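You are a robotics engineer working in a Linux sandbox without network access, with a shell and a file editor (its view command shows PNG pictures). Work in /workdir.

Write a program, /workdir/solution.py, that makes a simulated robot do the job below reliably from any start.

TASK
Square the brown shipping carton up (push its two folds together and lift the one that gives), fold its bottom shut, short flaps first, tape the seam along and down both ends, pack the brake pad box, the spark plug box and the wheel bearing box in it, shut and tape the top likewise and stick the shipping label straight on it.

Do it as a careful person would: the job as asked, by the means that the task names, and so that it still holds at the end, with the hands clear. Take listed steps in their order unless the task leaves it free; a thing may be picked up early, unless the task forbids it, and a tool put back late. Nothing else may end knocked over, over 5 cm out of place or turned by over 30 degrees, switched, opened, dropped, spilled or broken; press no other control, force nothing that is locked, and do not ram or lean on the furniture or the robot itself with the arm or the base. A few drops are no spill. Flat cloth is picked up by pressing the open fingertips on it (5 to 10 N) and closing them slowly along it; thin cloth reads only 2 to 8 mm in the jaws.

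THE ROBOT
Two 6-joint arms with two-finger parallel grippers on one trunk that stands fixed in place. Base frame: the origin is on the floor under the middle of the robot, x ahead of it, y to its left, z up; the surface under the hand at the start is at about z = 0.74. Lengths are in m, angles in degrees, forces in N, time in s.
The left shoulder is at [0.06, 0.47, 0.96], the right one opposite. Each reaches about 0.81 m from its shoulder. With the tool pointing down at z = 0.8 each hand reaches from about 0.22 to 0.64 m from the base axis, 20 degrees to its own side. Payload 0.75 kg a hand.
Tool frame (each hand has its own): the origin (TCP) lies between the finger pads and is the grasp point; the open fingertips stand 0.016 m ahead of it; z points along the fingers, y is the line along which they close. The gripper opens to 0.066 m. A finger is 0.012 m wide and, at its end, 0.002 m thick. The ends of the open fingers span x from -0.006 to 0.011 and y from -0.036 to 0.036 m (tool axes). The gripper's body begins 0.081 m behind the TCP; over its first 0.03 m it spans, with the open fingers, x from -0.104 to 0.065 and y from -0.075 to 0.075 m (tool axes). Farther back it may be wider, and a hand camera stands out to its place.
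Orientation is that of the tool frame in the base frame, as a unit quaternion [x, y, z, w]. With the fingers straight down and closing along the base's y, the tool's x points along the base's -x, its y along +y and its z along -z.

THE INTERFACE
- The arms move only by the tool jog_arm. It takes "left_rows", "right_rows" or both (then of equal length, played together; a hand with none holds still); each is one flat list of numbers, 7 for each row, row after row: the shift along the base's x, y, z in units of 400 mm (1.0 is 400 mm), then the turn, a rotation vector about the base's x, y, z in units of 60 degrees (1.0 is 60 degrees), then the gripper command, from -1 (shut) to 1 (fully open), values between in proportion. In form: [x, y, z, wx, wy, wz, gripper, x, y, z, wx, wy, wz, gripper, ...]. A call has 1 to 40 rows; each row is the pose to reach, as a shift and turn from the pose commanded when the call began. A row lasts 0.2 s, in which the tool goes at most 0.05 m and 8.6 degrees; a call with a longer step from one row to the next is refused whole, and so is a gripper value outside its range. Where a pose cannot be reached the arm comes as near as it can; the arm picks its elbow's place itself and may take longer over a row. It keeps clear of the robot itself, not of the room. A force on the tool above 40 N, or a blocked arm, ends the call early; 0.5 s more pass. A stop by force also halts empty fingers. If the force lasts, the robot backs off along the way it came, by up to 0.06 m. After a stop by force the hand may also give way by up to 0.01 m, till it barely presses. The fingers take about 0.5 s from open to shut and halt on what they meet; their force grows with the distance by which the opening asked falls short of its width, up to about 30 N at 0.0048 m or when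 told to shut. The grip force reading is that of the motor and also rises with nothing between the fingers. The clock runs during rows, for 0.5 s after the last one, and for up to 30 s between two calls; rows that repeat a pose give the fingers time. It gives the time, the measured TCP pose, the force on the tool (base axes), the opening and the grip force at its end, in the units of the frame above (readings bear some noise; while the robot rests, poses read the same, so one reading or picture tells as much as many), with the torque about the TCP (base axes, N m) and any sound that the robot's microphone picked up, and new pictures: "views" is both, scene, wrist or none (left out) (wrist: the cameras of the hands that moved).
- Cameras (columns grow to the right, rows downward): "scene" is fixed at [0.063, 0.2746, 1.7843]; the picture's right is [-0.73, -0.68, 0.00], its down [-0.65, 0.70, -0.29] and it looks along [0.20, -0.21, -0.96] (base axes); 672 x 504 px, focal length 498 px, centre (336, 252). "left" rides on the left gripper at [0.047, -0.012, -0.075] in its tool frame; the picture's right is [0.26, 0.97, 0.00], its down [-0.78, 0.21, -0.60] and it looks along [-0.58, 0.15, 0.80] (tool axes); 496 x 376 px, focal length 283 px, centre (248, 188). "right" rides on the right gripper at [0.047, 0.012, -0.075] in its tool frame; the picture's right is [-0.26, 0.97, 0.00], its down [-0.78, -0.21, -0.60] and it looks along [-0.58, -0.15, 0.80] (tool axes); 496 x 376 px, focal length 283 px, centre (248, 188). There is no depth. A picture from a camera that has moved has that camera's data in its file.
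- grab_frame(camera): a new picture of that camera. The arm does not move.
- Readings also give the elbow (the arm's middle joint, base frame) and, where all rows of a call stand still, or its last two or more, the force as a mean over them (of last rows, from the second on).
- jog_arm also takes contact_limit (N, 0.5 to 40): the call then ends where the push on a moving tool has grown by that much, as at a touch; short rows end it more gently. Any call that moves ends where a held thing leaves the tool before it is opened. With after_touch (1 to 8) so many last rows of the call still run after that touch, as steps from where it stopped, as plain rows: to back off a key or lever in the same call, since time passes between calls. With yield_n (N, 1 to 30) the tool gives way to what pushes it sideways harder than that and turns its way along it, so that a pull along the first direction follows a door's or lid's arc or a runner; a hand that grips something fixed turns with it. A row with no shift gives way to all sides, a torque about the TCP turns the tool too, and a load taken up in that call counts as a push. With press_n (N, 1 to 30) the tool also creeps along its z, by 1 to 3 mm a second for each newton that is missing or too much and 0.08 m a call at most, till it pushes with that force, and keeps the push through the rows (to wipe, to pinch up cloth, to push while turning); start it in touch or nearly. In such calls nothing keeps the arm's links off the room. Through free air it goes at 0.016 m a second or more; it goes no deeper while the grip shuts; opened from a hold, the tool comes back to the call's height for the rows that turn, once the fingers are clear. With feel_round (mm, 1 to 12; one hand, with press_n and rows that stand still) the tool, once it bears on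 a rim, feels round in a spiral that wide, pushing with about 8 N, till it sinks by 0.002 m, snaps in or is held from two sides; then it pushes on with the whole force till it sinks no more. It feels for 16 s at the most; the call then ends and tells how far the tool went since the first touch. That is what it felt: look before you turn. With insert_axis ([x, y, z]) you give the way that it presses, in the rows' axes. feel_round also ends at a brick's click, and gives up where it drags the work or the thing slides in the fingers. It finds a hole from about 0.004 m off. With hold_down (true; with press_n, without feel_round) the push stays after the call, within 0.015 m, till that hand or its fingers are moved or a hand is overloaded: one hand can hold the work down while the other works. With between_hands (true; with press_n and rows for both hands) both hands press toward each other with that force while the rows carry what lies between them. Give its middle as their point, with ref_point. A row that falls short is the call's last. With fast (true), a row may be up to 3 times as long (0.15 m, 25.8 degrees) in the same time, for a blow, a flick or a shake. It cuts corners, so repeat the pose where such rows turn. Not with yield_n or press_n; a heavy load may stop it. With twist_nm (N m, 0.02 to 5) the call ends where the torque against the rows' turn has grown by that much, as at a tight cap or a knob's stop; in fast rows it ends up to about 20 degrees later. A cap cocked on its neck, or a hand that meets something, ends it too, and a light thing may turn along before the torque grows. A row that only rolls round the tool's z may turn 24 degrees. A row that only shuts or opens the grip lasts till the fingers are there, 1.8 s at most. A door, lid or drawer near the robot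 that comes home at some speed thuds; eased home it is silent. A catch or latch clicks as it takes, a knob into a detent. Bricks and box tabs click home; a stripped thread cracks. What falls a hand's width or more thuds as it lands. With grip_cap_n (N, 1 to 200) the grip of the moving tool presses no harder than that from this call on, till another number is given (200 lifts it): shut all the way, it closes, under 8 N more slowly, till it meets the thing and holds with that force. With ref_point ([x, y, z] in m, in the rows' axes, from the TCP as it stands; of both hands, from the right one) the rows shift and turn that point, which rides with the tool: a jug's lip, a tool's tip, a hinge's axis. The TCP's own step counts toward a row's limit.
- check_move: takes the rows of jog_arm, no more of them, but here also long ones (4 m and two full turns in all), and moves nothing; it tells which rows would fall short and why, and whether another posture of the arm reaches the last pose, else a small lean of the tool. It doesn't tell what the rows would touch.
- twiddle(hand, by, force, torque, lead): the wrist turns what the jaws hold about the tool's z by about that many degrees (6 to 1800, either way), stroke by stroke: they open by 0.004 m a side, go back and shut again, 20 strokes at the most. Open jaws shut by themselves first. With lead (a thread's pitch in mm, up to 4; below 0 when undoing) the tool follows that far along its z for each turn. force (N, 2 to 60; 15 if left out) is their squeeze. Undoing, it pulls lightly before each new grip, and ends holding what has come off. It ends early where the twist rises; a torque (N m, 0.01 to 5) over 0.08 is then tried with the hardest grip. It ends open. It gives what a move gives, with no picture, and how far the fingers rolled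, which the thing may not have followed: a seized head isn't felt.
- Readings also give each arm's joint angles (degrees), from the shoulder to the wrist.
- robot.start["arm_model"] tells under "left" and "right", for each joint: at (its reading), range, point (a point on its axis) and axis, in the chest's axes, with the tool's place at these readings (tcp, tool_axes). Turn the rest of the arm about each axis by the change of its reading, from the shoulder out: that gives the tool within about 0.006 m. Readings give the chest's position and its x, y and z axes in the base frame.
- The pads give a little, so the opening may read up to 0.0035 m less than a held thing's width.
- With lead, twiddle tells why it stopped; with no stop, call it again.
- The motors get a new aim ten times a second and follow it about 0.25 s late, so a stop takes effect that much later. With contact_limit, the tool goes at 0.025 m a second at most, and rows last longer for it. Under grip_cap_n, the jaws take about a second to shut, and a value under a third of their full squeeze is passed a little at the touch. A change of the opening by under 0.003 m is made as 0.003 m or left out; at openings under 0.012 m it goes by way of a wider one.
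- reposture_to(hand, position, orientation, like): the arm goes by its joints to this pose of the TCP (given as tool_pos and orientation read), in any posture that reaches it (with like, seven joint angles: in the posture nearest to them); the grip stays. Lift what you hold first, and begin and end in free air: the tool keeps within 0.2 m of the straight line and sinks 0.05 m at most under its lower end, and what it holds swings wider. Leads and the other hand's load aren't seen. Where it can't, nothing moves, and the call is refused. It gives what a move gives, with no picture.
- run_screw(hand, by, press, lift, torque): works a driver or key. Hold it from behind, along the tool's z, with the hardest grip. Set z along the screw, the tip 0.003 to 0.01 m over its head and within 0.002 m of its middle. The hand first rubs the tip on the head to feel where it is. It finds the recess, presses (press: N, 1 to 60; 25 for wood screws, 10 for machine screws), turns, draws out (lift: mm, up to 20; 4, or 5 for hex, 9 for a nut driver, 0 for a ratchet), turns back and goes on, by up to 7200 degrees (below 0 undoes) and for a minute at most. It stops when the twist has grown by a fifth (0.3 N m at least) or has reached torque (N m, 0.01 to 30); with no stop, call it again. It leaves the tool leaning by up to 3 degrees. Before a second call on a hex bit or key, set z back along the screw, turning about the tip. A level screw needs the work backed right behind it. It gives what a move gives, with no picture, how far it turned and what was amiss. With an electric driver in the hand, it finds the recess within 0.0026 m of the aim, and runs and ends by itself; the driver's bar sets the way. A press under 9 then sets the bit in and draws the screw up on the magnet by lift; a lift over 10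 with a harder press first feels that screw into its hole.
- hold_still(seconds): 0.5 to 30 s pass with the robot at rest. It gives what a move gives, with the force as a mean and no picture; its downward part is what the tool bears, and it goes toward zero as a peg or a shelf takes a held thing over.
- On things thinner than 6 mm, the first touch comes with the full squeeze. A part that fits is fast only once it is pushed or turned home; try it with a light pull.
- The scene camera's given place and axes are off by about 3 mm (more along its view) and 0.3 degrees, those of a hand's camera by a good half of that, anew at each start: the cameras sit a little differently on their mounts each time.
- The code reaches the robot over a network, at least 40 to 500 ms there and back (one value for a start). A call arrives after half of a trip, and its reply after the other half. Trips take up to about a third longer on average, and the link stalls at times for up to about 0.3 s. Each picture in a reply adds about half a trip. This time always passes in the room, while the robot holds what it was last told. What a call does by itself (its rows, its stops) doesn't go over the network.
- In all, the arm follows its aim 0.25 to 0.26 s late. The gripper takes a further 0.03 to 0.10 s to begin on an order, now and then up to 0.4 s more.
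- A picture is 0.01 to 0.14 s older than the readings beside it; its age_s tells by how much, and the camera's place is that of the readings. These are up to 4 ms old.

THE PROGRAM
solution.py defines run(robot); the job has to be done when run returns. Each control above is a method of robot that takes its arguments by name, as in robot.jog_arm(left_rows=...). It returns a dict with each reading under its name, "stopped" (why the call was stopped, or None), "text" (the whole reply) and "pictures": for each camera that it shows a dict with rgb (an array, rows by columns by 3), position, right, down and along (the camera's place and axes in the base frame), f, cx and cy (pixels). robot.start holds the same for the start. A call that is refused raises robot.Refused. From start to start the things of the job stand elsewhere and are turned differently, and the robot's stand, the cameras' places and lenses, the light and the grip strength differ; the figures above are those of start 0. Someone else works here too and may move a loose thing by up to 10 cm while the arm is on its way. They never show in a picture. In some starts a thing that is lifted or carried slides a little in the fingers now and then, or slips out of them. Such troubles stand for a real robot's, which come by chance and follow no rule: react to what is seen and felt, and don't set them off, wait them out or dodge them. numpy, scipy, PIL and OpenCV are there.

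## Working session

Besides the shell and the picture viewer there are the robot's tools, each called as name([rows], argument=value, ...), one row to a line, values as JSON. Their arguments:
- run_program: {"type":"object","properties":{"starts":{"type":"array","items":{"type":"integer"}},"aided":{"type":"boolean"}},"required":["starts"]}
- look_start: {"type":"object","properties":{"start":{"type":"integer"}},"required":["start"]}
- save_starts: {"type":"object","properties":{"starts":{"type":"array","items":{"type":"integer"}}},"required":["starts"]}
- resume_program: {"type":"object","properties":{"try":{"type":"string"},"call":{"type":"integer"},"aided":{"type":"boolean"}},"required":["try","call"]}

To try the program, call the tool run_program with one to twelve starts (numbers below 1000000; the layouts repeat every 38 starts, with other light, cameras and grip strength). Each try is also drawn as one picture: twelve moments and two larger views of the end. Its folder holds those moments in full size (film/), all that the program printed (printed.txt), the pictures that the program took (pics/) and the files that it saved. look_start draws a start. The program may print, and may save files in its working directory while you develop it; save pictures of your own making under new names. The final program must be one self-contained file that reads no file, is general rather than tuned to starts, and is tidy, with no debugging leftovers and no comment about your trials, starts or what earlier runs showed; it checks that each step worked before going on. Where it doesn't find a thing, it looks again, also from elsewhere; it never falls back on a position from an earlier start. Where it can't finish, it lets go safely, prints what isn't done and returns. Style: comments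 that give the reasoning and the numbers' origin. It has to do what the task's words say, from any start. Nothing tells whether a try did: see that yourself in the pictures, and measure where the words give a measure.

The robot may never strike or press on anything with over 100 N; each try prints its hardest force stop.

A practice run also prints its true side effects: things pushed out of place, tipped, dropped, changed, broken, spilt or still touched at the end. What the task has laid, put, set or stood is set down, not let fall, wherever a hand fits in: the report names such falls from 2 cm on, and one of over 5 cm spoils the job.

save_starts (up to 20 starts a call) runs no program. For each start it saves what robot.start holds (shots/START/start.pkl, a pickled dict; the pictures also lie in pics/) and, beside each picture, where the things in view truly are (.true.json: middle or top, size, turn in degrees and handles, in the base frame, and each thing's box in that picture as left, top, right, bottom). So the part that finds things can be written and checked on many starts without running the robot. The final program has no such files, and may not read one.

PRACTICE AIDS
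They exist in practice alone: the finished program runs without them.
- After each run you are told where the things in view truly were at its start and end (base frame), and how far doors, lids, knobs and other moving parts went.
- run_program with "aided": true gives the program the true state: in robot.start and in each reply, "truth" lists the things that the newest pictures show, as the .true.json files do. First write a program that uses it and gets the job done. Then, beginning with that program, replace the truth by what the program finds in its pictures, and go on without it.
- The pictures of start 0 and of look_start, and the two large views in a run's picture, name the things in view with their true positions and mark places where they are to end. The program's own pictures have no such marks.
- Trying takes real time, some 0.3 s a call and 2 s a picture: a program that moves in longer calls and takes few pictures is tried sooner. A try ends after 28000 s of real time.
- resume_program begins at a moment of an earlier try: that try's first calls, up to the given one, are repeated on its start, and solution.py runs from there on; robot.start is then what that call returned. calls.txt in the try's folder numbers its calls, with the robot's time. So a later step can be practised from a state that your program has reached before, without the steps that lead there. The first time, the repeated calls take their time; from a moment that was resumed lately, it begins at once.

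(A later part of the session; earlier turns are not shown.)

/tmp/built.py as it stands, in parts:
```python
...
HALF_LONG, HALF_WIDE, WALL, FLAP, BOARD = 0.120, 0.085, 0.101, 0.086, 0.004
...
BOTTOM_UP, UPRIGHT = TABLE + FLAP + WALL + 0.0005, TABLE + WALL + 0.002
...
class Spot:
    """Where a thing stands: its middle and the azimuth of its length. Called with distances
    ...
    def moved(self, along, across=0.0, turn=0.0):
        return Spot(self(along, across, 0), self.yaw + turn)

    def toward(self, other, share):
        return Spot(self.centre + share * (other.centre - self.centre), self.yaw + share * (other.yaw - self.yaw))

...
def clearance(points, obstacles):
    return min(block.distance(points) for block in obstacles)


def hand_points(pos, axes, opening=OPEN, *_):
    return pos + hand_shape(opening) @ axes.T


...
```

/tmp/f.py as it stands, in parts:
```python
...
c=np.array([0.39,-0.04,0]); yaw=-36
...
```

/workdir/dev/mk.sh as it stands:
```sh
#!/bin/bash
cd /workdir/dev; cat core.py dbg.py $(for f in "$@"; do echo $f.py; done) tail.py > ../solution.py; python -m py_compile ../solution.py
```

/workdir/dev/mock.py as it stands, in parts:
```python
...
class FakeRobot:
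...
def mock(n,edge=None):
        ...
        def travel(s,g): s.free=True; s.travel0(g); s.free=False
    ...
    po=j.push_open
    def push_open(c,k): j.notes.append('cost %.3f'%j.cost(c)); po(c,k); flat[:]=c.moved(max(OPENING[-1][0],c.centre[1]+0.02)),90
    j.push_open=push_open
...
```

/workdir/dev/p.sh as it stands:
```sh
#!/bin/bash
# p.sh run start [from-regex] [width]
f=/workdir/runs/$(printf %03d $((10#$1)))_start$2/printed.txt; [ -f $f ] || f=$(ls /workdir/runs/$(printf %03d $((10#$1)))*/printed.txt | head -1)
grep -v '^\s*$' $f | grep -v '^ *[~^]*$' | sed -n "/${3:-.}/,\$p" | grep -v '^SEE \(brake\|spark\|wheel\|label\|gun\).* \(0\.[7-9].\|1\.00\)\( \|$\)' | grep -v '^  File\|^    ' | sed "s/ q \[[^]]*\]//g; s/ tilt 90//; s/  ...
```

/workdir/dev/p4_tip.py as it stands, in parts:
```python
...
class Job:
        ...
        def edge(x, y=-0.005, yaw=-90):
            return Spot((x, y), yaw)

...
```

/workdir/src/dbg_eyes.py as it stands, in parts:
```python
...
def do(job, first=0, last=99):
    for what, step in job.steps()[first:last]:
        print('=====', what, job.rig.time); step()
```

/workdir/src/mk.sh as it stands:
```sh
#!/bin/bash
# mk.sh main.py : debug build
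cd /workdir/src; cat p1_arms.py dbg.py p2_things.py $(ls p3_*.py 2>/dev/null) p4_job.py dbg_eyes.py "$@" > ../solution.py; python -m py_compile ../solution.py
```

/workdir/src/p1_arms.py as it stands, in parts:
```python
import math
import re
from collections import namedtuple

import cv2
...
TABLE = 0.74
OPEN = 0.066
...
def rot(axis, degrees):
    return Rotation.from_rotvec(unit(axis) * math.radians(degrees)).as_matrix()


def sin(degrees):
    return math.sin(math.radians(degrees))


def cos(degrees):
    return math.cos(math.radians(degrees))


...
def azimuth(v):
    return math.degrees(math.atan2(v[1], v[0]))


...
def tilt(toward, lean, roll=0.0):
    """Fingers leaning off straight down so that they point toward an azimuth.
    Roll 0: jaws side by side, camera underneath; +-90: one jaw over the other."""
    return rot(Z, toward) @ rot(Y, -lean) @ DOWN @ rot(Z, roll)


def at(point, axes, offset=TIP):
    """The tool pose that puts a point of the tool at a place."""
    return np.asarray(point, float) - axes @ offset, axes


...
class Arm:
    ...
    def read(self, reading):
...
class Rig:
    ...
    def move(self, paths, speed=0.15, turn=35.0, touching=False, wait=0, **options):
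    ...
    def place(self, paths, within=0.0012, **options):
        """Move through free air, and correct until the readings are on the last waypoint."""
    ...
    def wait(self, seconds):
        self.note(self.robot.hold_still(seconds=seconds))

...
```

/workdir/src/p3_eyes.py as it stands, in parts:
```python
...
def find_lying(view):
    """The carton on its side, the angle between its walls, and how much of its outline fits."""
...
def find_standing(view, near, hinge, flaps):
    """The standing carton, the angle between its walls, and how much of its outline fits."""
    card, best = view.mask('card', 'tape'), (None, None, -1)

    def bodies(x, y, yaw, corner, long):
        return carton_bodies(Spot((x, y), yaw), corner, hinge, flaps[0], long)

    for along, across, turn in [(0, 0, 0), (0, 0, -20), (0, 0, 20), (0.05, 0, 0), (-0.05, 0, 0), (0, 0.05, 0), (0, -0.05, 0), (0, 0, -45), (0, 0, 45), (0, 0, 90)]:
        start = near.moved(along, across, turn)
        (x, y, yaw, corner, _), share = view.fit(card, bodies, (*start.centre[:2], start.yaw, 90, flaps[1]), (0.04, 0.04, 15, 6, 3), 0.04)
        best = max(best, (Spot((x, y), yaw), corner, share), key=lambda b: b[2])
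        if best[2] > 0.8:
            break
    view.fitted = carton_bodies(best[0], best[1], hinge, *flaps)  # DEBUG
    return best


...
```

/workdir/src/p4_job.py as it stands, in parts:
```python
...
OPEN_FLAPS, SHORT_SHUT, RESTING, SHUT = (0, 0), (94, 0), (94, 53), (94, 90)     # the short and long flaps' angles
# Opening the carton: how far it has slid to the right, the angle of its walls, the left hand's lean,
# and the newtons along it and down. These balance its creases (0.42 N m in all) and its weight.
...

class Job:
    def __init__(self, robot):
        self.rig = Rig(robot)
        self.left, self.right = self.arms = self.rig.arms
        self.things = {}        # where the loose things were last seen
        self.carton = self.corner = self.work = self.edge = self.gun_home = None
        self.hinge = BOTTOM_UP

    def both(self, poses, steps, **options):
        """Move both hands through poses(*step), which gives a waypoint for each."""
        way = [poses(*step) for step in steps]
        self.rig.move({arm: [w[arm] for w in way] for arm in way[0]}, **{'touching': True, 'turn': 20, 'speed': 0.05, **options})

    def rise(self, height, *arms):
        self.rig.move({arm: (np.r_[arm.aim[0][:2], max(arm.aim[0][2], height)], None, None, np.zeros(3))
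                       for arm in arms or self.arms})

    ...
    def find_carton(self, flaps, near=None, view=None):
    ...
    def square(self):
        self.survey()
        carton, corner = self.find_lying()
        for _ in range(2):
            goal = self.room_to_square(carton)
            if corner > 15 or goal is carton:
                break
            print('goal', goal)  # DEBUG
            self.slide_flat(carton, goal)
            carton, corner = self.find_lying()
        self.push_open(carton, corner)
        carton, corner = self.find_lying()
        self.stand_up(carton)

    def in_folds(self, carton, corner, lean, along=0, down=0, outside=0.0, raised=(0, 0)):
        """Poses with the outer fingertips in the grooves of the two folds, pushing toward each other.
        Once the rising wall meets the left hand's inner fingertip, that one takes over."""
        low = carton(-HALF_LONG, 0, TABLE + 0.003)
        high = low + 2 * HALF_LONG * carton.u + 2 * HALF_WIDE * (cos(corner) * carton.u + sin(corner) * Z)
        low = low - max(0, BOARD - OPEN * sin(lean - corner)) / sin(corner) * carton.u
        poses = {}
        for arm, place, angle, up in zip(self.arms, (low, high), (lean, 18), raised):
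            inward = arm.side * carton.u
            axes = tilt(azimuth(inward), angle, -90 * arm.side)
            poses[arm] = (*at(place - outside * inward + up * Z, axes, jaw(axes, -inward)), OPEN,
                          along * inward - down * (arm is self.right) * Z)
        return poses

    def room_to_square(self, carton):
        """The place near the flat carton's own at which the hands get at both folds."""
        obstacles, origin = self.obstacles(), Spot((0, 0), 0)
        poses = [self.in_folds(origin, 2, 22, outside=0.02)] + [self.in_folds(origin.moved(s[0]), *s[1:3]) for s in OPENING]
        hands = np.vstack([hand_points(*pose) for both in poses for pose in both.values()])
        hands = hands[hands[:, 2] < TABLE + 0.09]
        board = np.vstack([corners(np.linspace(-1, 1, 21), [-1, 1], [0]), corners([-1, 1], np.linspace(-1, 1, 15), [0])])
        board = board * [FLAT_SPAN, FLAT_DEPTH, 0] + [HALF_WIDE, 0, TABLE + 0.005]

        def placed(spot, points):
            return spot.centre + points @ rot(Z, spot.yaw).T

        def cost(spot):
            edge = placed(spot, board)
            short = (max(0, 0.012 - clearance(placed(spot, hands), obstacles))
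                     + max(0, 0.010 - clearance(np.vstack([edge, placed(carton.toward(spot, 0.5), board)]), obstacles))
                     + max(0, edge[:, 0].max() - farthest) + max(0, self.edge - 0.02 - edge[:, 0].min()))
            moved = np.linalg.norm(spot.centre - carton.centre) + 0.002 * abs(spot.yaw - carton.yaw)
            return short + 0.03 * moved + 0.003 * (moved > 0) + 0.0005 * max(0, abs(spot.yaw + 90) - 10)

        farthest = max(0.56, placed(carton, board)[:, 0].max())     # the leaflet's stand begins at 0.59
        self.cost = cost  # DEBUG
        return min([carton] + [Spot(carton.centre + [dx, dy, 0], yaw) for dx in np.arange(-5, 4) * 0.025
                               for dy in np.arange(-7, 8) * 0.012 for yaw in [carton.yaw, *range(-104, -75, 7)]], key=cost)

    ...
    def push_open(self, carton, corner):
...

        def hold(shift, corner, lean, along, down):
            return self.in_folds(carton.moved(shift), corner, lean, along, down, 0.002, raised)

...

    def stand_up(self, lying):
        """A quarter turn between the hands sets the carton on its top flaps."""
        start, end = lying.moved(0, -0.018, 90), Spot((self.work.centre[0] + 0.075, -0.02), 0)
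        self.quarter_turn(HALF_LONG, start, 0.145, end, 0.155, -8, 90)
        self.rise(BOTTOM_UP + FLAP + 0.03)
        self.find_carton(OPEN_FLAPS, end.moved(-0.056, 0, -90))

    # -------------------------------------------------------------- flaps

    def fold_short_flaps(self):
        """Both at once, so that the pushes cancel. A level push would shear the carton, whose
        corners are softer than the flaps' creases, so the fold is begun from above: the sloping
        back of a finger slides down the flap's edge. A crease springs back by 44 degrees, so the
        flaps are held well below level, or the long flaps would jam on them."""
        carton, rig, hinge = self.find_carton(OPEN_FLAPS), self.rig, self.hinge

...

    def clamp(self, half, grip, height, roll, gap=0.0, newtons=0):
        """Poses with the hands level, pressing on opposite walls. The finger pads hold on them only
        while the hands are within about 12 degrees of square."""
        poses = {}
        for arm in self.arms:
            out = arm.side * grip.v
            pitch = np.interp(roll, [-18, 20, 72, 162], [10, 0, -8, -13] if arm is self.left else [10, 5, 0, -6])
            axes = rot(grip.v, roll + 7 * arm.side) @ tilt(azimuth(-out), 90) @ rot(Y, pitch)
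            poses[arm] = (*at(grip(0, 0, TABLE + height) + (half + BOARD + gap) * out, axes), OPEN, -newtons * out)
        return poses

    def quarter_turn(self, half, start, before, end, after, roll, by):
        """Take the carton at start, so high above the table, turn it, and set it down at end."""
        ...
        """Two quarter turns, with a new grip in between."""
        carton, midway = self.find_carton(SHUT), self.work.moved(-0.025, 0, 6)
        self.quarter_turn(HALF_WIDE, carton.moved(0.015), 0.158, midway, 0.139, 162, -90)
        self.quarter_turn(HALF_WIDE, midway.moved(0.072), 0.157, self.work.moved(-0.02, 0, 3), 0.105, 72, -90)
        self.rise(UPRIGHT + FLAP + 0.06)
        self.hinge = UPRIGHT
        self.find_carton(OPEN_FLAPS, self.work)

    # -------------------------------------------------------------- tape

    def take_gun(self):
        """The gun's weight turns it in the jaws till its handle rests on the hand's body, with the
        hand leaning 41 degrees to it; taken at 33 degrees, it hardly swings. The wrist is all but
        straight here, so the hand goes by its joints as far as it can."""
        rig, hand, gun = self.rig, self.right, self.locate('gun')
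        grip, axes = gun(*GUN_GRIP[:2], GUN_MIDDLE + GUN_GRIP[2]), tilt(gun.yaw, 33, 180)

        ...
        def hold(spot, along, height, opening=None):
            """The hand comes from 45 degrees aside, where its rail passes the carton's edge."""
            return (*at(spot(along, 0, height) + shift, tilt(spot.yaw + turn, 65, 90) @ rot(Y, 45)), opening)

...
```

View /tmp/m.png

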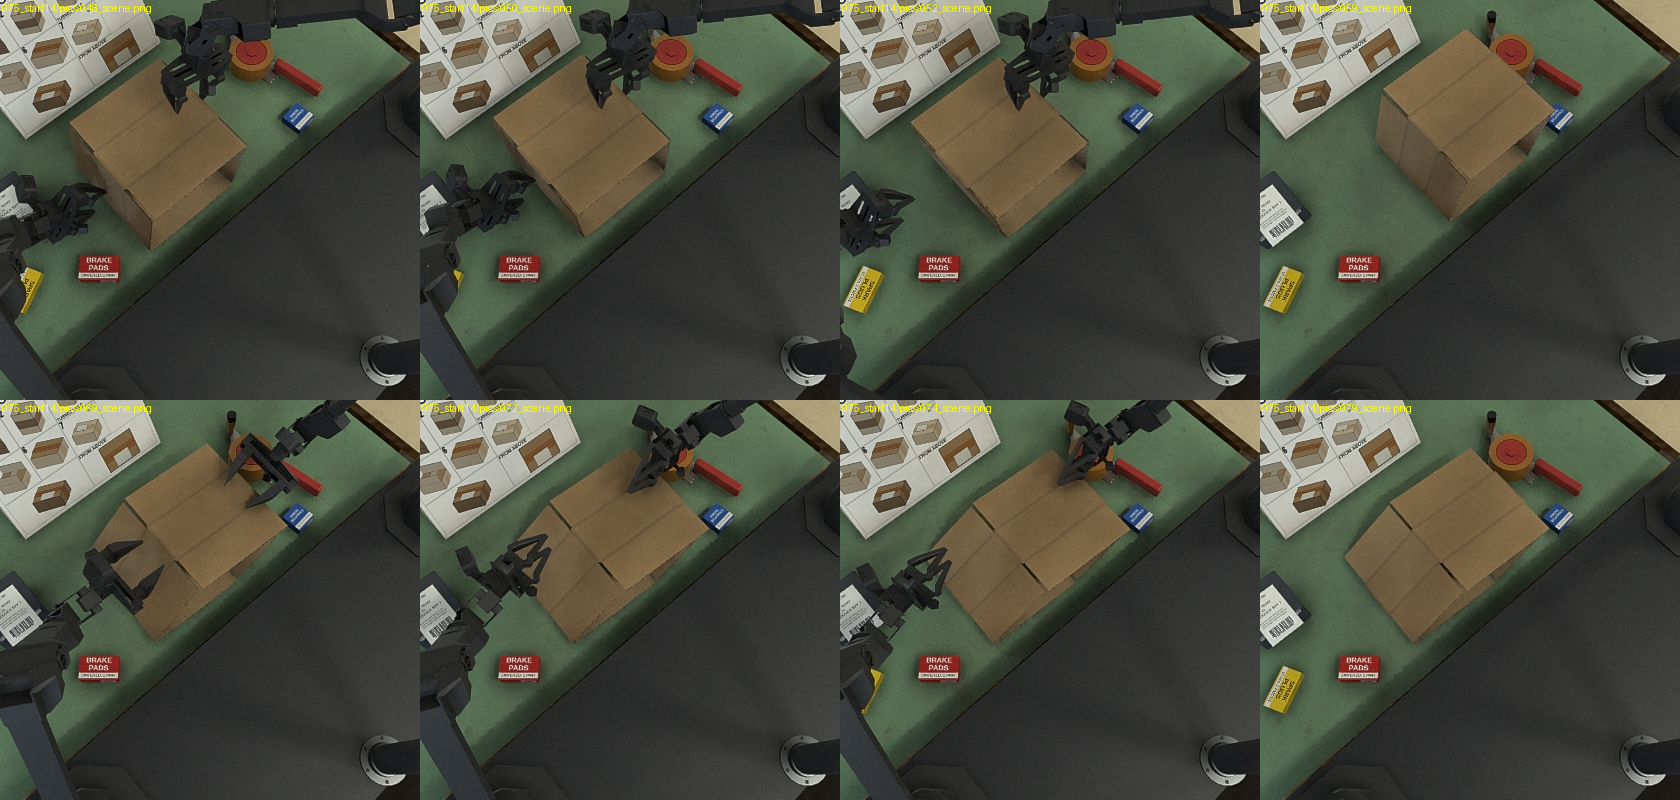

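```bash
cd /workdir; python - <<'E'
p='src/p4_job.py'; s=open(p).read()
a=s.index("# Opening the carton: how far"); b=s.index("class Job:")
s=s[:a]+'''# Opening the carton: the angle of its walls, the left hand's lean, and the newtons along it and down,
# which balance its creases (0.42 N m in all) and its weight.
OPENING = [(2, 22, 0, 0), (2, 22, 14, 0), (8, 24, 14, 1), (16, 27, 13, 1.5), (22, 30, 12, 2), (32, 39, 11, 2.5),
           (44, 48, 10, 4), (56, 45, 10, 5), (68, 36, 9, 7), (80, 28, 7, 9), (92, 28, 5, 10)]


'''+s[b:]
s=s.replace('''        low = carton(-HALF_LONG, 0, TABLE + 0.003)
        high = low + 2 * HALF_LONG * carton.u + 2 * HALF_WIDE * (cos(corner) * carton.u + sin(corner) * Z)
        low = low - max(0, BOARD - OPEN * sin(lean - corner)) / sin(corner) * carton.u
''','''        def rising(angle):
            return cos(angle) * carton.u + sin(angle) * Z

        # The left hand needs room to lean, so it shoves the carton to the right while that is still easy.
        low = carton(np.interp(corner, [20, 44], [0, np.clip(carton.centre[1] + 0.03, 0, 0.05)]) - HALF_LONG, 0, TABLE + 0.003)
        high = low + 2 * HALF_LONG * carton.u + 2 * HALF_WIDE * rising(corner)
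        low = low + OPEN * (rising(max(lean, corner + 3.5)) - rising(lean))
''')
s=s.replace('''        obstacles, origin = self.obstacles(), Spot((0, 0), 0)
        poses = [self.in_folds(origin, 2, 22, outside=0.02)] + [self.in_folds(origin.moved(s[0]), *s[1:3]) for s in OPENING]
        hands = np.vstack([hand_points(*pose) for both in poses for pose in both.values()])
        hands = hands[hands[:, 2] < TABLE + 0.09]
''','''        @functools.cache
        def hands(y):
            """Their low points on the way, from the middle of a carton that lies so far to the left."""
            spot = Spot((0, y), 0)
            poses = [self.in_folds(spot, 2, 22, outside=0.02)] + [self.in_folds(spot, *step) for step in OPENING]
            points = np.vstack([hand_points(*pose) for both in poses for pose in both.values()]) - spot.centre
            return points[points[:, 2] < TABLE + 0.09]

        obstacles = self.obstacles()
''')
s=s.replace("clearance(placed(spot, hands), obstacles))","clearance(placed(spot, hands(spot.centre[1])), obstacles))")
s=s.replace("max(0, self.edge - 0.02 - edge[:, 0].min()))\n","max(0, self.edge - 0.02 - edge[:, 0].min()))\n            awkward = max(0, 0.35 - spot.centre[0]) + max(0, abs(spot.centre[1] - 0.04) - 0.07)       # for the arms\n")
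s=s.replace("return short + 0.03 * moved","return short + 0.3 * awkward + 0.03 * moved")
a=s.index("        def hold(shift, corner"); b=s.index("    # -------------------------------------------------------------- flaps")
s=s[:a]+'''        def hold(*step):
            return self.in_folds(carton, *step, 0.002, raised)

        for step in OPENING:
            self.both(hold, [step])
            if step[0] > 30: self.check(step[0])  # DEBUG
        # From here on the push down keeps the carton from sliding, and the left hand is in the way.
        rig.move({left: (left.aim[0] + 0.14 * Z - 0.1 * carton.u, None, None, np.zeros(3))})
        rig.move({right: [hold(corner, 0, along, 8)[right] for corner, along in ((102, 3), (112, 2), (122, 1), (135, 1))]},
                 speed=0.05, touching=True)
        self.check('deep')  # DEBUG
        rig.wait(20)
        rig.move({right: [hold(corner, 0, down / 3, down)[right] for corner, down in ((122, 6), (110, 5), (98, 4), (86, 2), (76, 0))]},
                 speed=0.08, touching=True)
        self.check('back')  # DEBUG
        self.rise(TABLE + 0.24)

    def stand_up(self, lying, corner):
        """A quarter turn between the hands sets the carton on its top flaps."""
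        start, end = lying.moved(0.145 * cos(corner), -0.018, 90), Spot((self.work.centre[0] + 0.075, -0.02), 0)
        slant = 90 - corner
        self.quarter_turn(HALF_LONG, (start, 0.145, -8, slant + 3, 4 - slant), (end, 0.155, 82, slant, -slant))
        self.rise(BOTTOM_UP + FLAP + 0.03)
        self.find_carton(OPEN_FLAPS, end.moved(-0.056, 0, -90))

'''+s[b:]
s=s.replace('''        carton, corner = self.find_lying()
        self.stand_up(carton)
''','''        self.stand_up(*self.find_lying())
''')
a=s.index("    def clamp(self"); b=s.index("    # -------------------------------------------------------------- tape")
s=s[:a]+'''    def quarter_turn(self, half, first, last):
        """Clamp the carton between the hands, turn it and set it down. First and last are the grip's
        spot and height, the hands' roll, and the left and right hand's pitch; the finger pads hold on
        the walls only while that is within about 12 degrees of square to them."""
        def clamp(share, lift=0.0, gap=0.0, newtons=0):
            grip, poses = first[0].toward(last[0], share), {}
            roll, *pitches = np.array(first[2:]) * (1 - share) + np.array(last[2:]) * share
            # Following this height, the edge over which the carton tips stays level.
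            height = TABLE + first[1] * cos(90 * share) + last[1] * sin(90 * share) + lift
            for arm, pitch in zip(self.arms, pitches):
                out = arm.side * grip.v
                axes = rot(grip.v, roll + 7 * arm.side) @ tilt(azimuth(-out), 90) @ rot(Y, pitch)
                poses[arm] = (*at(grip(0, 0, height) + (half + BOARD + gap) * out, axes), OPEN, -newtons * out)
            return poses

        turn = [(share, 0.022, 0, 9) for share in np.linspace(0, 1, 7)]
        if self.left.pos[2] > TABLE + 0.2:
            self.rig.travel({arm: [clamp(0, 0.09, 0.03)[arm]] + [clamp(*step)[arm] for step in turn] for arm in self.arms})
        self.rig.place(clamp(0, 0, 0.025))
        self.both(clamp, [(0,), (0, 0, 0, 9)], speed=0.03)
        self.check('clamped')  # DEBUG
        self.both(clamp, turn, speed=0.06, turn=25)
        self.check('turned')  # DEBUG
        self.both(clamp, [(1, -0.008, 0, 9), (1, -0.008), (1, 0, 0.025)], speed=0.03)
        self.check('quarter')  # DEBUG

    def turn_over(self):
        """Two quarter turns, with a new grip in between. The grips are high enough for the hands to
        pass over the label feeder."""
        carton, midway = self.find_carton(SHUT), self.work.moved(-0.025, 0, 6)
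        self.quarter_turn(HALF_WIDE, (carton.moved(0.015), 0.158, 162, -13, -6), (midway, 0.139, 72, -8, 0))
        self.quarter_turn(HALF_WIDE, (midway.moved(0.072), 0.157, 72, -8, 0), (self.work.moved(-0.02, 0, 3), 0.105, -18, 10, 10))
        self.rise(UPRIGHT + FLAP + 0.06)
        self.hinge = UPRIGHT
        self.find_carton(OPEN_FLAPS, self.work)

'''+s[b:]
open(p,'w').write(s)
p='src/p1_arms.py'; s=open(p).read(); s=s.replace("import math\n","import functools\nimport math\n").replace("from collections import namedtuple\n",""); open(p,'w').write(s)
p='src/p3_eyes.py'; s=open(p).read(); s=s.replace("(0.04, 0.04, 15, 6, 3)","(0.04, 0.04, 15, 12, 3)"); open(p,'w').write(s)
p='dev/mock.py'; s=open(p).read()
s=s.replace("flat[:]=c.moved(max(OPENING[-1][0],c.centre[1]+0.02)),90","flat[:]=c.moved(np.clip(c.centre[1]+0.03,0,0.05)+0.015),80"); open(p,'w').write(s)
E
cat > /tmp/main.py <<'E'

@guarded
def run(robot):
    j = Job(robot); do(j, 0, 4)
E
src/mk.sh /tmp/main.py
cd dev; export LAST=1; (python mock.py $(seq 0 2 37) > /tmp/m0 2>&1 & python mock.py $(seq 1 2 37) > /tmp/m1 2>&1; wait); cat /tmp/m0 /tmp/m1 | sort -n | sed "s/00he carton up//g; s/'//g" | cut -c1-200 | grep -v '| $'
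```

```text
                                                                                                                ~~~~^^
                                                                                                                ~~~~^^
                                  ~~~~~~~~~^^^
                                  ~~~~~~~~~^^^
              ^^^^^^^^^^^^^^^^^^^^^^^
              ^^^^^^^^^^^^^^^^^^^^^^^
    def travel(s,g): s.free=True; s.travel0(g); s.free=False
    def travel(s,g): s.free=True; s.travel0(g); s.free=False
    for i,(what,step) in enumerate(j.steps()[:int(os.environ.get(LAST,99))]): j.rig.stage=%02d %s%(i,what); step()
    for i,(what,step) in enumerate(j.steps()[:int(os.environ.get(LAST,99))]): j.rig.stage=%02d %s%(i,what); step()
    self.note(self.robot.reposture_to(
    self.note(self.robot.reposture_to(
    self.quarter_turn(HALF_LONG, (start, 0.145, -8, slant + 3, 4 - slant), (end, 0.155, 82, slant, -slant))
    self.quarter_turn(HALF_LONG, (start, 0.145, -8, slant + 3, 4 - slant), (end, 0.155, 82, slant, -slant))
    self.rig.travel({arm: [clamp(0, 0.09, 0.03)[arm]] + [clamp(*step)[arm] for step in turn] for arm in self.arms})
    self.rig.travel({arm: [clamp(0, 0.09, 0.03)[arm]] + [clamp(*step)[arm] for step in turn] for arm in self.arms})
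    self.stand_up(*self.find_lying())
    self.stand_up(*self.find_lying())
    ~~~~~~~~~~~~~^^^^^^^^^^^^^^^^^^^^
    ~~~~~~~~~~~~~^^^^^^^^^^^^^^^^^^^^
    ~~~~~~~~~~~~~~~^^^^^^^^^^^^^^^^^^^^^^^^^^^^^^^^^^^^^^^^^^^^^^^^^^^^^^^^^^^^^^^^^^^^^^^^^^^^^^^^^^^^^^^^^^^^^^^^
    ~~~~~~~~~~~~~~~^^^^^^^^^^^^^^^^^^^^^^^^^^^^^^^^^^^^^^^^^^^^^^^^^^^^^^^^^^^^^^^^^^^^^^^^^^^^^^^^^^^^^^^^^^^^^^^^
    ~~~~~~~~~~~~~~~~~^^^^^^^^^^^^^^^^^^^^^^^^^^^^^^^^^^^^^^^^^^^^^^^^^^^^^^^^^^^^^^^^^^^^^^^^^^^^^^^^^^^^^^
    ~~~~~~~~~~~~~~~~~^^^^^^^^^^^^^^^^^^^^^^^^^^^^^^^^^^^^^^^^^^^^^^^^^^^^^^^^^^^^^^^^^^^^^^^^^^^^^^^^^^^^^^
  File "/tmp/built.py", line 1109, in quarter_turn
  File "/tmp/built.py", line 1109, in quarter_turn
  File "/tmp/built.py", line 350, in travel
  File "/tmp/built.py", line 350, in travel
  File "/tmp/built.py", line 894, in square
  File "/tmp/built.py", line 894, in square
  File "/tmp/built.py", line 995, in stand_up
  File "/tmp/built.py", line 995, in stand_up
  File "/workdir/dev/mock.py", line 108, in <module>
  File "/workdir/dev/mock.py", line 108, in <module>
  File "/workdir/dev/mock.py", line 41, in travel
  File "/workdir/dev/mock.py", line 41, in travel
AttributeError: FakeRobot object has no attribute reposture_to
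AttributeError: FakeRobot object has no attribute reposture_to
Traceback (most recent call last):
Traceback (most recent call last):
1 | 132 | [slide, cost 0.000] |  | /413 L near 0.003 label@345
```

run_program(starts=[14], aided=true)

```text
start 14: the program ran to its end; ended at 276 s after 114 calls; force stops 0; side effects: none; picture: runs/076_start14/film.png
truly, at the start (base frame, m): brown shipping carton middle [0.408, 0.105, 0.742], turned -90.0 degrees; brake pad box middle [0.298, 0.289, 0.755], turned -132.0 degrees; brown shipping carton inside top [0.363, 0.105, 0.828], turned -90.0 degrees; spark plug box middle [0.37, 0.435, 0.752], turned 118.0 degrees; wheel bearing box middle [0.273, -0.29, 0.752], turned -84.0 degrees; shipping label middle [0.493, 0.355, 0.815], turned -90.0 degrees; brown shipping carton back bottom flap middle [0.314, -0.065, 0.752], turned to 0.0 degrees (shut 90.0, open 0.0); label feeder middle [0.519, 0.355, 0.777], turned -90.0 degrees; brown shipping carton back wall middle [0.408, -0.065, 0.752], turned to 178.0 degrees (shut 90.0, open 0.0); brown shipping carton front bottom flap middle [0.314, 0.105, 0.742], turned to 0.0 degrees (shut 90.0, open 0.0); brown shipping carton left bottom flap middle [0.318, 0.14, 0.749], turned to 0.0 degrees (shut 90.0, open 0.0); brown shipping carton left wall middle [0.408, 0.14, 0.749], turned to 2.0 degrees (shut 90.0, open 0.0); brown shipping carton back top flap middle [0.502, -0.065, 0.752], turned to 0.0 degrees (shut 90.0, open 0.0); brown shipping carton front top flap middle [0.502, 0.105, 0.742], turned to 0.0 degrees (shut 90.0, open 0.0); brown shipping carton left top flap middle [0.498, 0.14, 0.749], turned to 0.0 degrees (shut 90.0, open 0.0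); red tape gun middle [0.432, -0.331, 0.769], turned 10.0 degrees
truly, at the end (base frame, m): brown shipping carton middle [0.317, -0.063, 0.876], turned -26.0 degrees; brake pad box middle [0.298, 0.289, 0.755], turned -132.0 degrees; brown shipping carton inside top [0.355, 0.015, 0.921], turned -26.0 degrees; spark plug box middle [0.37, 0.435, 0.752], turned 118.0 degrees; wheel bearing box middle [0.273, -0.29, 0.752], turned -84.0 degrees; shipping label middle [0.493, 0.355, 0.815], turned -90.0 degrees; brown shipping carton back bottom flap middle [0.384, 0.059, 0.953], turned to 52.7 degrees (shut 90.0, open 0.0); brown shipping carton front bottom flap middle [0.332, -0.032, 0.953], turned to 53.4 degrees (shut 90.0, open 0.0); brown shipping carton right bottom flap middle [0.43, -0.02, 0.921], turned to 93.3 degrees (shut 90.0, open 0.0); brown shipping carton left bottom flap middle [0.286, 0.046, 0.919], turned to 95.1 degrees (shut 90.0, open 0.0); brown shipping carton back wall middle [0.399, 0.09, 0.876], turned to 92.3 degrees (shut 90.0, open 0.0); brown shipping carton left wall middle [0.249, 0.067, 0.876], turned to 87.7 degrees (shut 90.0, open 0.0); brown shipping carton front top flap middle [0.318, -0.063, 0.783], turned to 1.3 degrees (shut 90.0, open 0.0); brown shipping carton right top flap middle [0.468, -0.04, 0.787], turned to 0.0 degrees (shut 90.0, open 0.0); brown shipping carton left top flap middle [0.249, 0.067, 0.787], turned to 0.0 degrees (shut 90.0, open 0.0); red tape gun middle [0.432, -0.331, 0.769], turned 10.0 degrees
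truly, parts that move: brown shipping carton back bottom flap turns from 90 (shut) to 0 (open) degrees: 0 at the start, -3.7 to 89.1 on the way, 52.7 at the end; brown shipping carton back wall turns from 90 (shut) to 0 (open) degrees: 178 at the start, 45 to 178 on the way, 92.3 at the end; brown shipping carton front bottom flap turns from 90 (shut) to 0 (open) degrees: 0 at the start, -4.7 to 90.4 on the way, 53.4 at the end; brown shipping carton left bottom flap turns from 90 (shut) to 0 (open) degrees: 0 at the start, 0 to 155.7 on the way, 95.1 at the end; brown shipping carton left wall turns from 90 (shut) to 0 (open) degrees: 2 at the start, 2 to 135 on the way, 87.7 at the end; brown shipping carton back top flap turns from 90 (shut) to 0 (open) degrees: 0 at the start, 0 to 7 on the way, 2.2 at the end; brown shipping carton front top flap turns from 90 (shut) to 0 (open) degrees: 0 at the start, -1.7 to 2.6 on the way, 1.3 at the end; brown shipping carton left top flap turns from 90 (shut) to 0 (open) degrees: 0 at the start, 0 to 0 on the way, 0 at the end
```

```bash
cd /workdir; dev/p.sh 76 14
```

```text
===== square the carton up 0.0
SEE lying (0.4183,0.1028,-89.9) 0.96 err 10 -2 0 corner 4.7 true None
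goal (0.3933,0.1028,-89.9)
SEE lying (0.4004,0.1035,-91.5) 0.97 err 10 -3 0 corner 4.8 true None
table [-0.0003 0.0015]
-- 32 l lag [1 2 1] F [2 11 3] r lag [4 -6 1] F [0 -9 1]
 t 59.4 ang 31.7 [0.39, 0.082, 0.742] yaw -92.0 tilt 0 {} 
-- 44 l lag [1 3 1] F [-2 12 3] r lag [5 -6 1] F [-1 -8 2]
 t 60.9 ang 43.6 [0.391, 0.057, 0.742] yaw -93.0 tilt 0 {} 
-- 56 l lag [3 7 -1] F [4 7 -2] r lag [4 -2 7] F [-4 -14 1]
 t 62.8 ang 52.7 [0.388, 0.06, 0.742] yaw -92.0 tilt 0 {} 
-- 68 l lag [1 6 -2] F [-2 11 -1] r lag [4 1 6] F [-4 -14 6]
 t 64.5 ang 63.9 [0.389, 0.06, 0.742] yaw -92.0 tilt 0 {} 
-- 80 l lag [-2 3 -3] F [-2 9 2] r lag [3 1 4] F [-6 -13 12]
 t 66.3 ang 76.2 [0.389, 0.06, 0.742] yaw -92.0 tilt 0 {} 
-- 92 l lag [-3 0 -3] F [4 6 3] r lag [3 -2 1] F [-4 -9 13]
 t 68.1 ang 89.4 [0.39, 0.06, 0.742] yaw -92.0 tilt 0 {} 
-- deep l lag [0 0 0] F [-1 1 -4] r lag [-1 2 -2] F [1 0 19]
 t 73.7 ang 135.0 [0.389, 0.049, 0.742] yaw -92.0 tilt 0 {} 
-- back l lag [0 0 -1] F [0 0 -3] r lag [2 -5 -6] F [2 4 5]
 t 98.1 ang 85.5 [0.382, 0.027, 0.743] yaw -91.0 tilt 1 {} 
SEE lying (0.3927,0.0228,-91.6) 0.95 err 12 -4 0 corner 86.5 true None
-- clamped l lag [1 1 0] F [-3 13 2] r lag [-5 2 -1] F [-1 -12 3]
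 t 120.8 ang 86.6 [0.383, 0.027, 0.742] yaw -90.0 tilt 0 {} 
-- turned l lag [10 11 0] F [-5 9 2] r lag [7 -8 -2] F [-4 -8 3]
 t 127.1 ang 46.0 [0.304, 0.058, 0.869] yaw -78.0 tilt 68 {} 
-- quarter l lag [1 1 3] F [5 -2 -4] r lag [1 0 3] F [4 2 -5]
 t 130.6 ang 65.1 [0.284, 0.01, 0.876] yaw -77.0 {} 
SEE carton (0.3827,-0.0119,-77.2) 0.80 corner 65.5 true None {}
===== turn it 145.8
SEE carton (0.3827,-0.0119,-77.3) 0.81 corner 65.5 true None {}
SEE carton (0.3517,0.0020,-23.0) 0.73 corner 73.0 true None {}
===== fold the bottoms short flaps 174.9
SEE carton (0.3518,0.0021,-23.0) 0.74 corner 73.1 true None {}
-- plough l lag [0 0 -4] F [-6 8 3] r lag [4 -6 -11] F [7 7 8]
 t 196.7 ang 80.5 [0.301, -0.072, 0.876] yaw -24.0 {back bot: -4, front bot: -5, left bot: 37, right bot: 33} 
-- shut l lag [8 0 2] F [-4 -4 7] r lag [-9 6 -7] F [0 -6 4]
 t 200.0 ang 84.4 [0.304, -0.076, 0.876] yaw -25.0 {front bot: -4, front top: 3, left bot: 54, right bot: 39} 
-- deep l lag [1 -1 0] F [0 5 2] r lag [-1 2 -2] F [3 7 4]
 t 203.4 ang 87.4 [0.311, -0.078, 0.876] yaw -25.0 {left bot: 156, right bot: 153} 
-- short done l lag [0 0 0] F [-3 8 -4] r lag [0 0 0] F [1 0 -3]
 t 222.1 ang 87.7 [0.309, -0.076, 0.876] yaw -26.0 {left bot: 103, right bot: 103} 
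===== fold the bottoms long flaps 222.1
SEE carton (0.3609,-0.0016,-25.4) 0.80 corner 87.0 true None {}
-- (10, 0.066) l lag [-4 -3 0] F [-3 6 -1] r lag [0 1 2] F [-3 -7 0]
 t 246.5 ang 87.7 [0.314, -0.072, 0.876] yaw -25.0 {back bot: 5, front bot: 5, left bot: 98, right bot: 98} 
-- (20, 0.065) l lag [-6 -5 -2] F [-2 9 2] r lag [0 2 2] F [-5 -9 1]
 t 247.8 ang 87.7 [0.315, -0.07, 0.876] yaw -26.0 {back bot: 14, front bot: 14, left bot: 98, right bot: 98} 
-- (30, 0.064) l lag [-4 -3 1] F [0 8 1] r lag [0 2 1] F [-6 -11 2]
 t 249.1 ang 87.7 [0.315, -0.069, 0.876] yaw -26.0 {back bot: 27, front bot: 24, left bot: 95, right bot: 94} 
-- (42, 0.063) l lag [-1 -3 6] F [0 11 1] r lag [1 2 4] F [-5 -10 2]
 t 250.7 ang 87.7 [0.315, -0.07, 0.876] yaw -26.0 {back bot: 43, front bot: 40, left bot: 95, right bot: 93} 
-- (55, 0.062) l lag [4 1 5] F [-1 9 2] r lag [1 2 5] F [-5 -10 2]
 t 252.4 ang 87.7 [0.318, -0.063, 0.876] yaw -26.0 {back bot: 62, back top: 6, front bot: 51, left bot: 95, right bot: 93} 
-- (70, 0.061) l lag [4 1 4] F [4 3 6] r lag [-1 0 0] F [-1 -5 8]
 t 253.7 ang 87.7 [0.319, -0.058, 0.876] yaw -26.0 {back bot: 74, back top: 7, front bot: 64, left bot: 95, right bot: 93} 
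-- (82, 0.06) l lag [5 1 3] F [2 0 6] r lag [-3 1 -1] F [0 -2 8]
 t 255.1 ang 87.7 [0.319, -0.058, 0.876] yaw -26.0 {back bot: 83, back top: 7, front bot: 79, left bot: 95, right bot: 93} 
-- (90, 0.06) l lag [4 2 1] F [1 0 6] r lag [2 -2 0] F [1 0 7]
 t 256.2 ang 87.7 [0.317, -0.062, 0.876] yaw -26.0 {back bot: 88, back top: 4, front bot: 90, left bot: 95, right bot: 93} 
-- long done l lag [0 0 0] F [0 -1 -3] r lag [0 0 0] F [0 0 -3]
 t 275.5 ang 87.7 [0.317, -0.063, 0.876] yaw -26.0 {back bot: 53, back top: 2, front bot: 53, left bot: 95, right bot: 93} 
```

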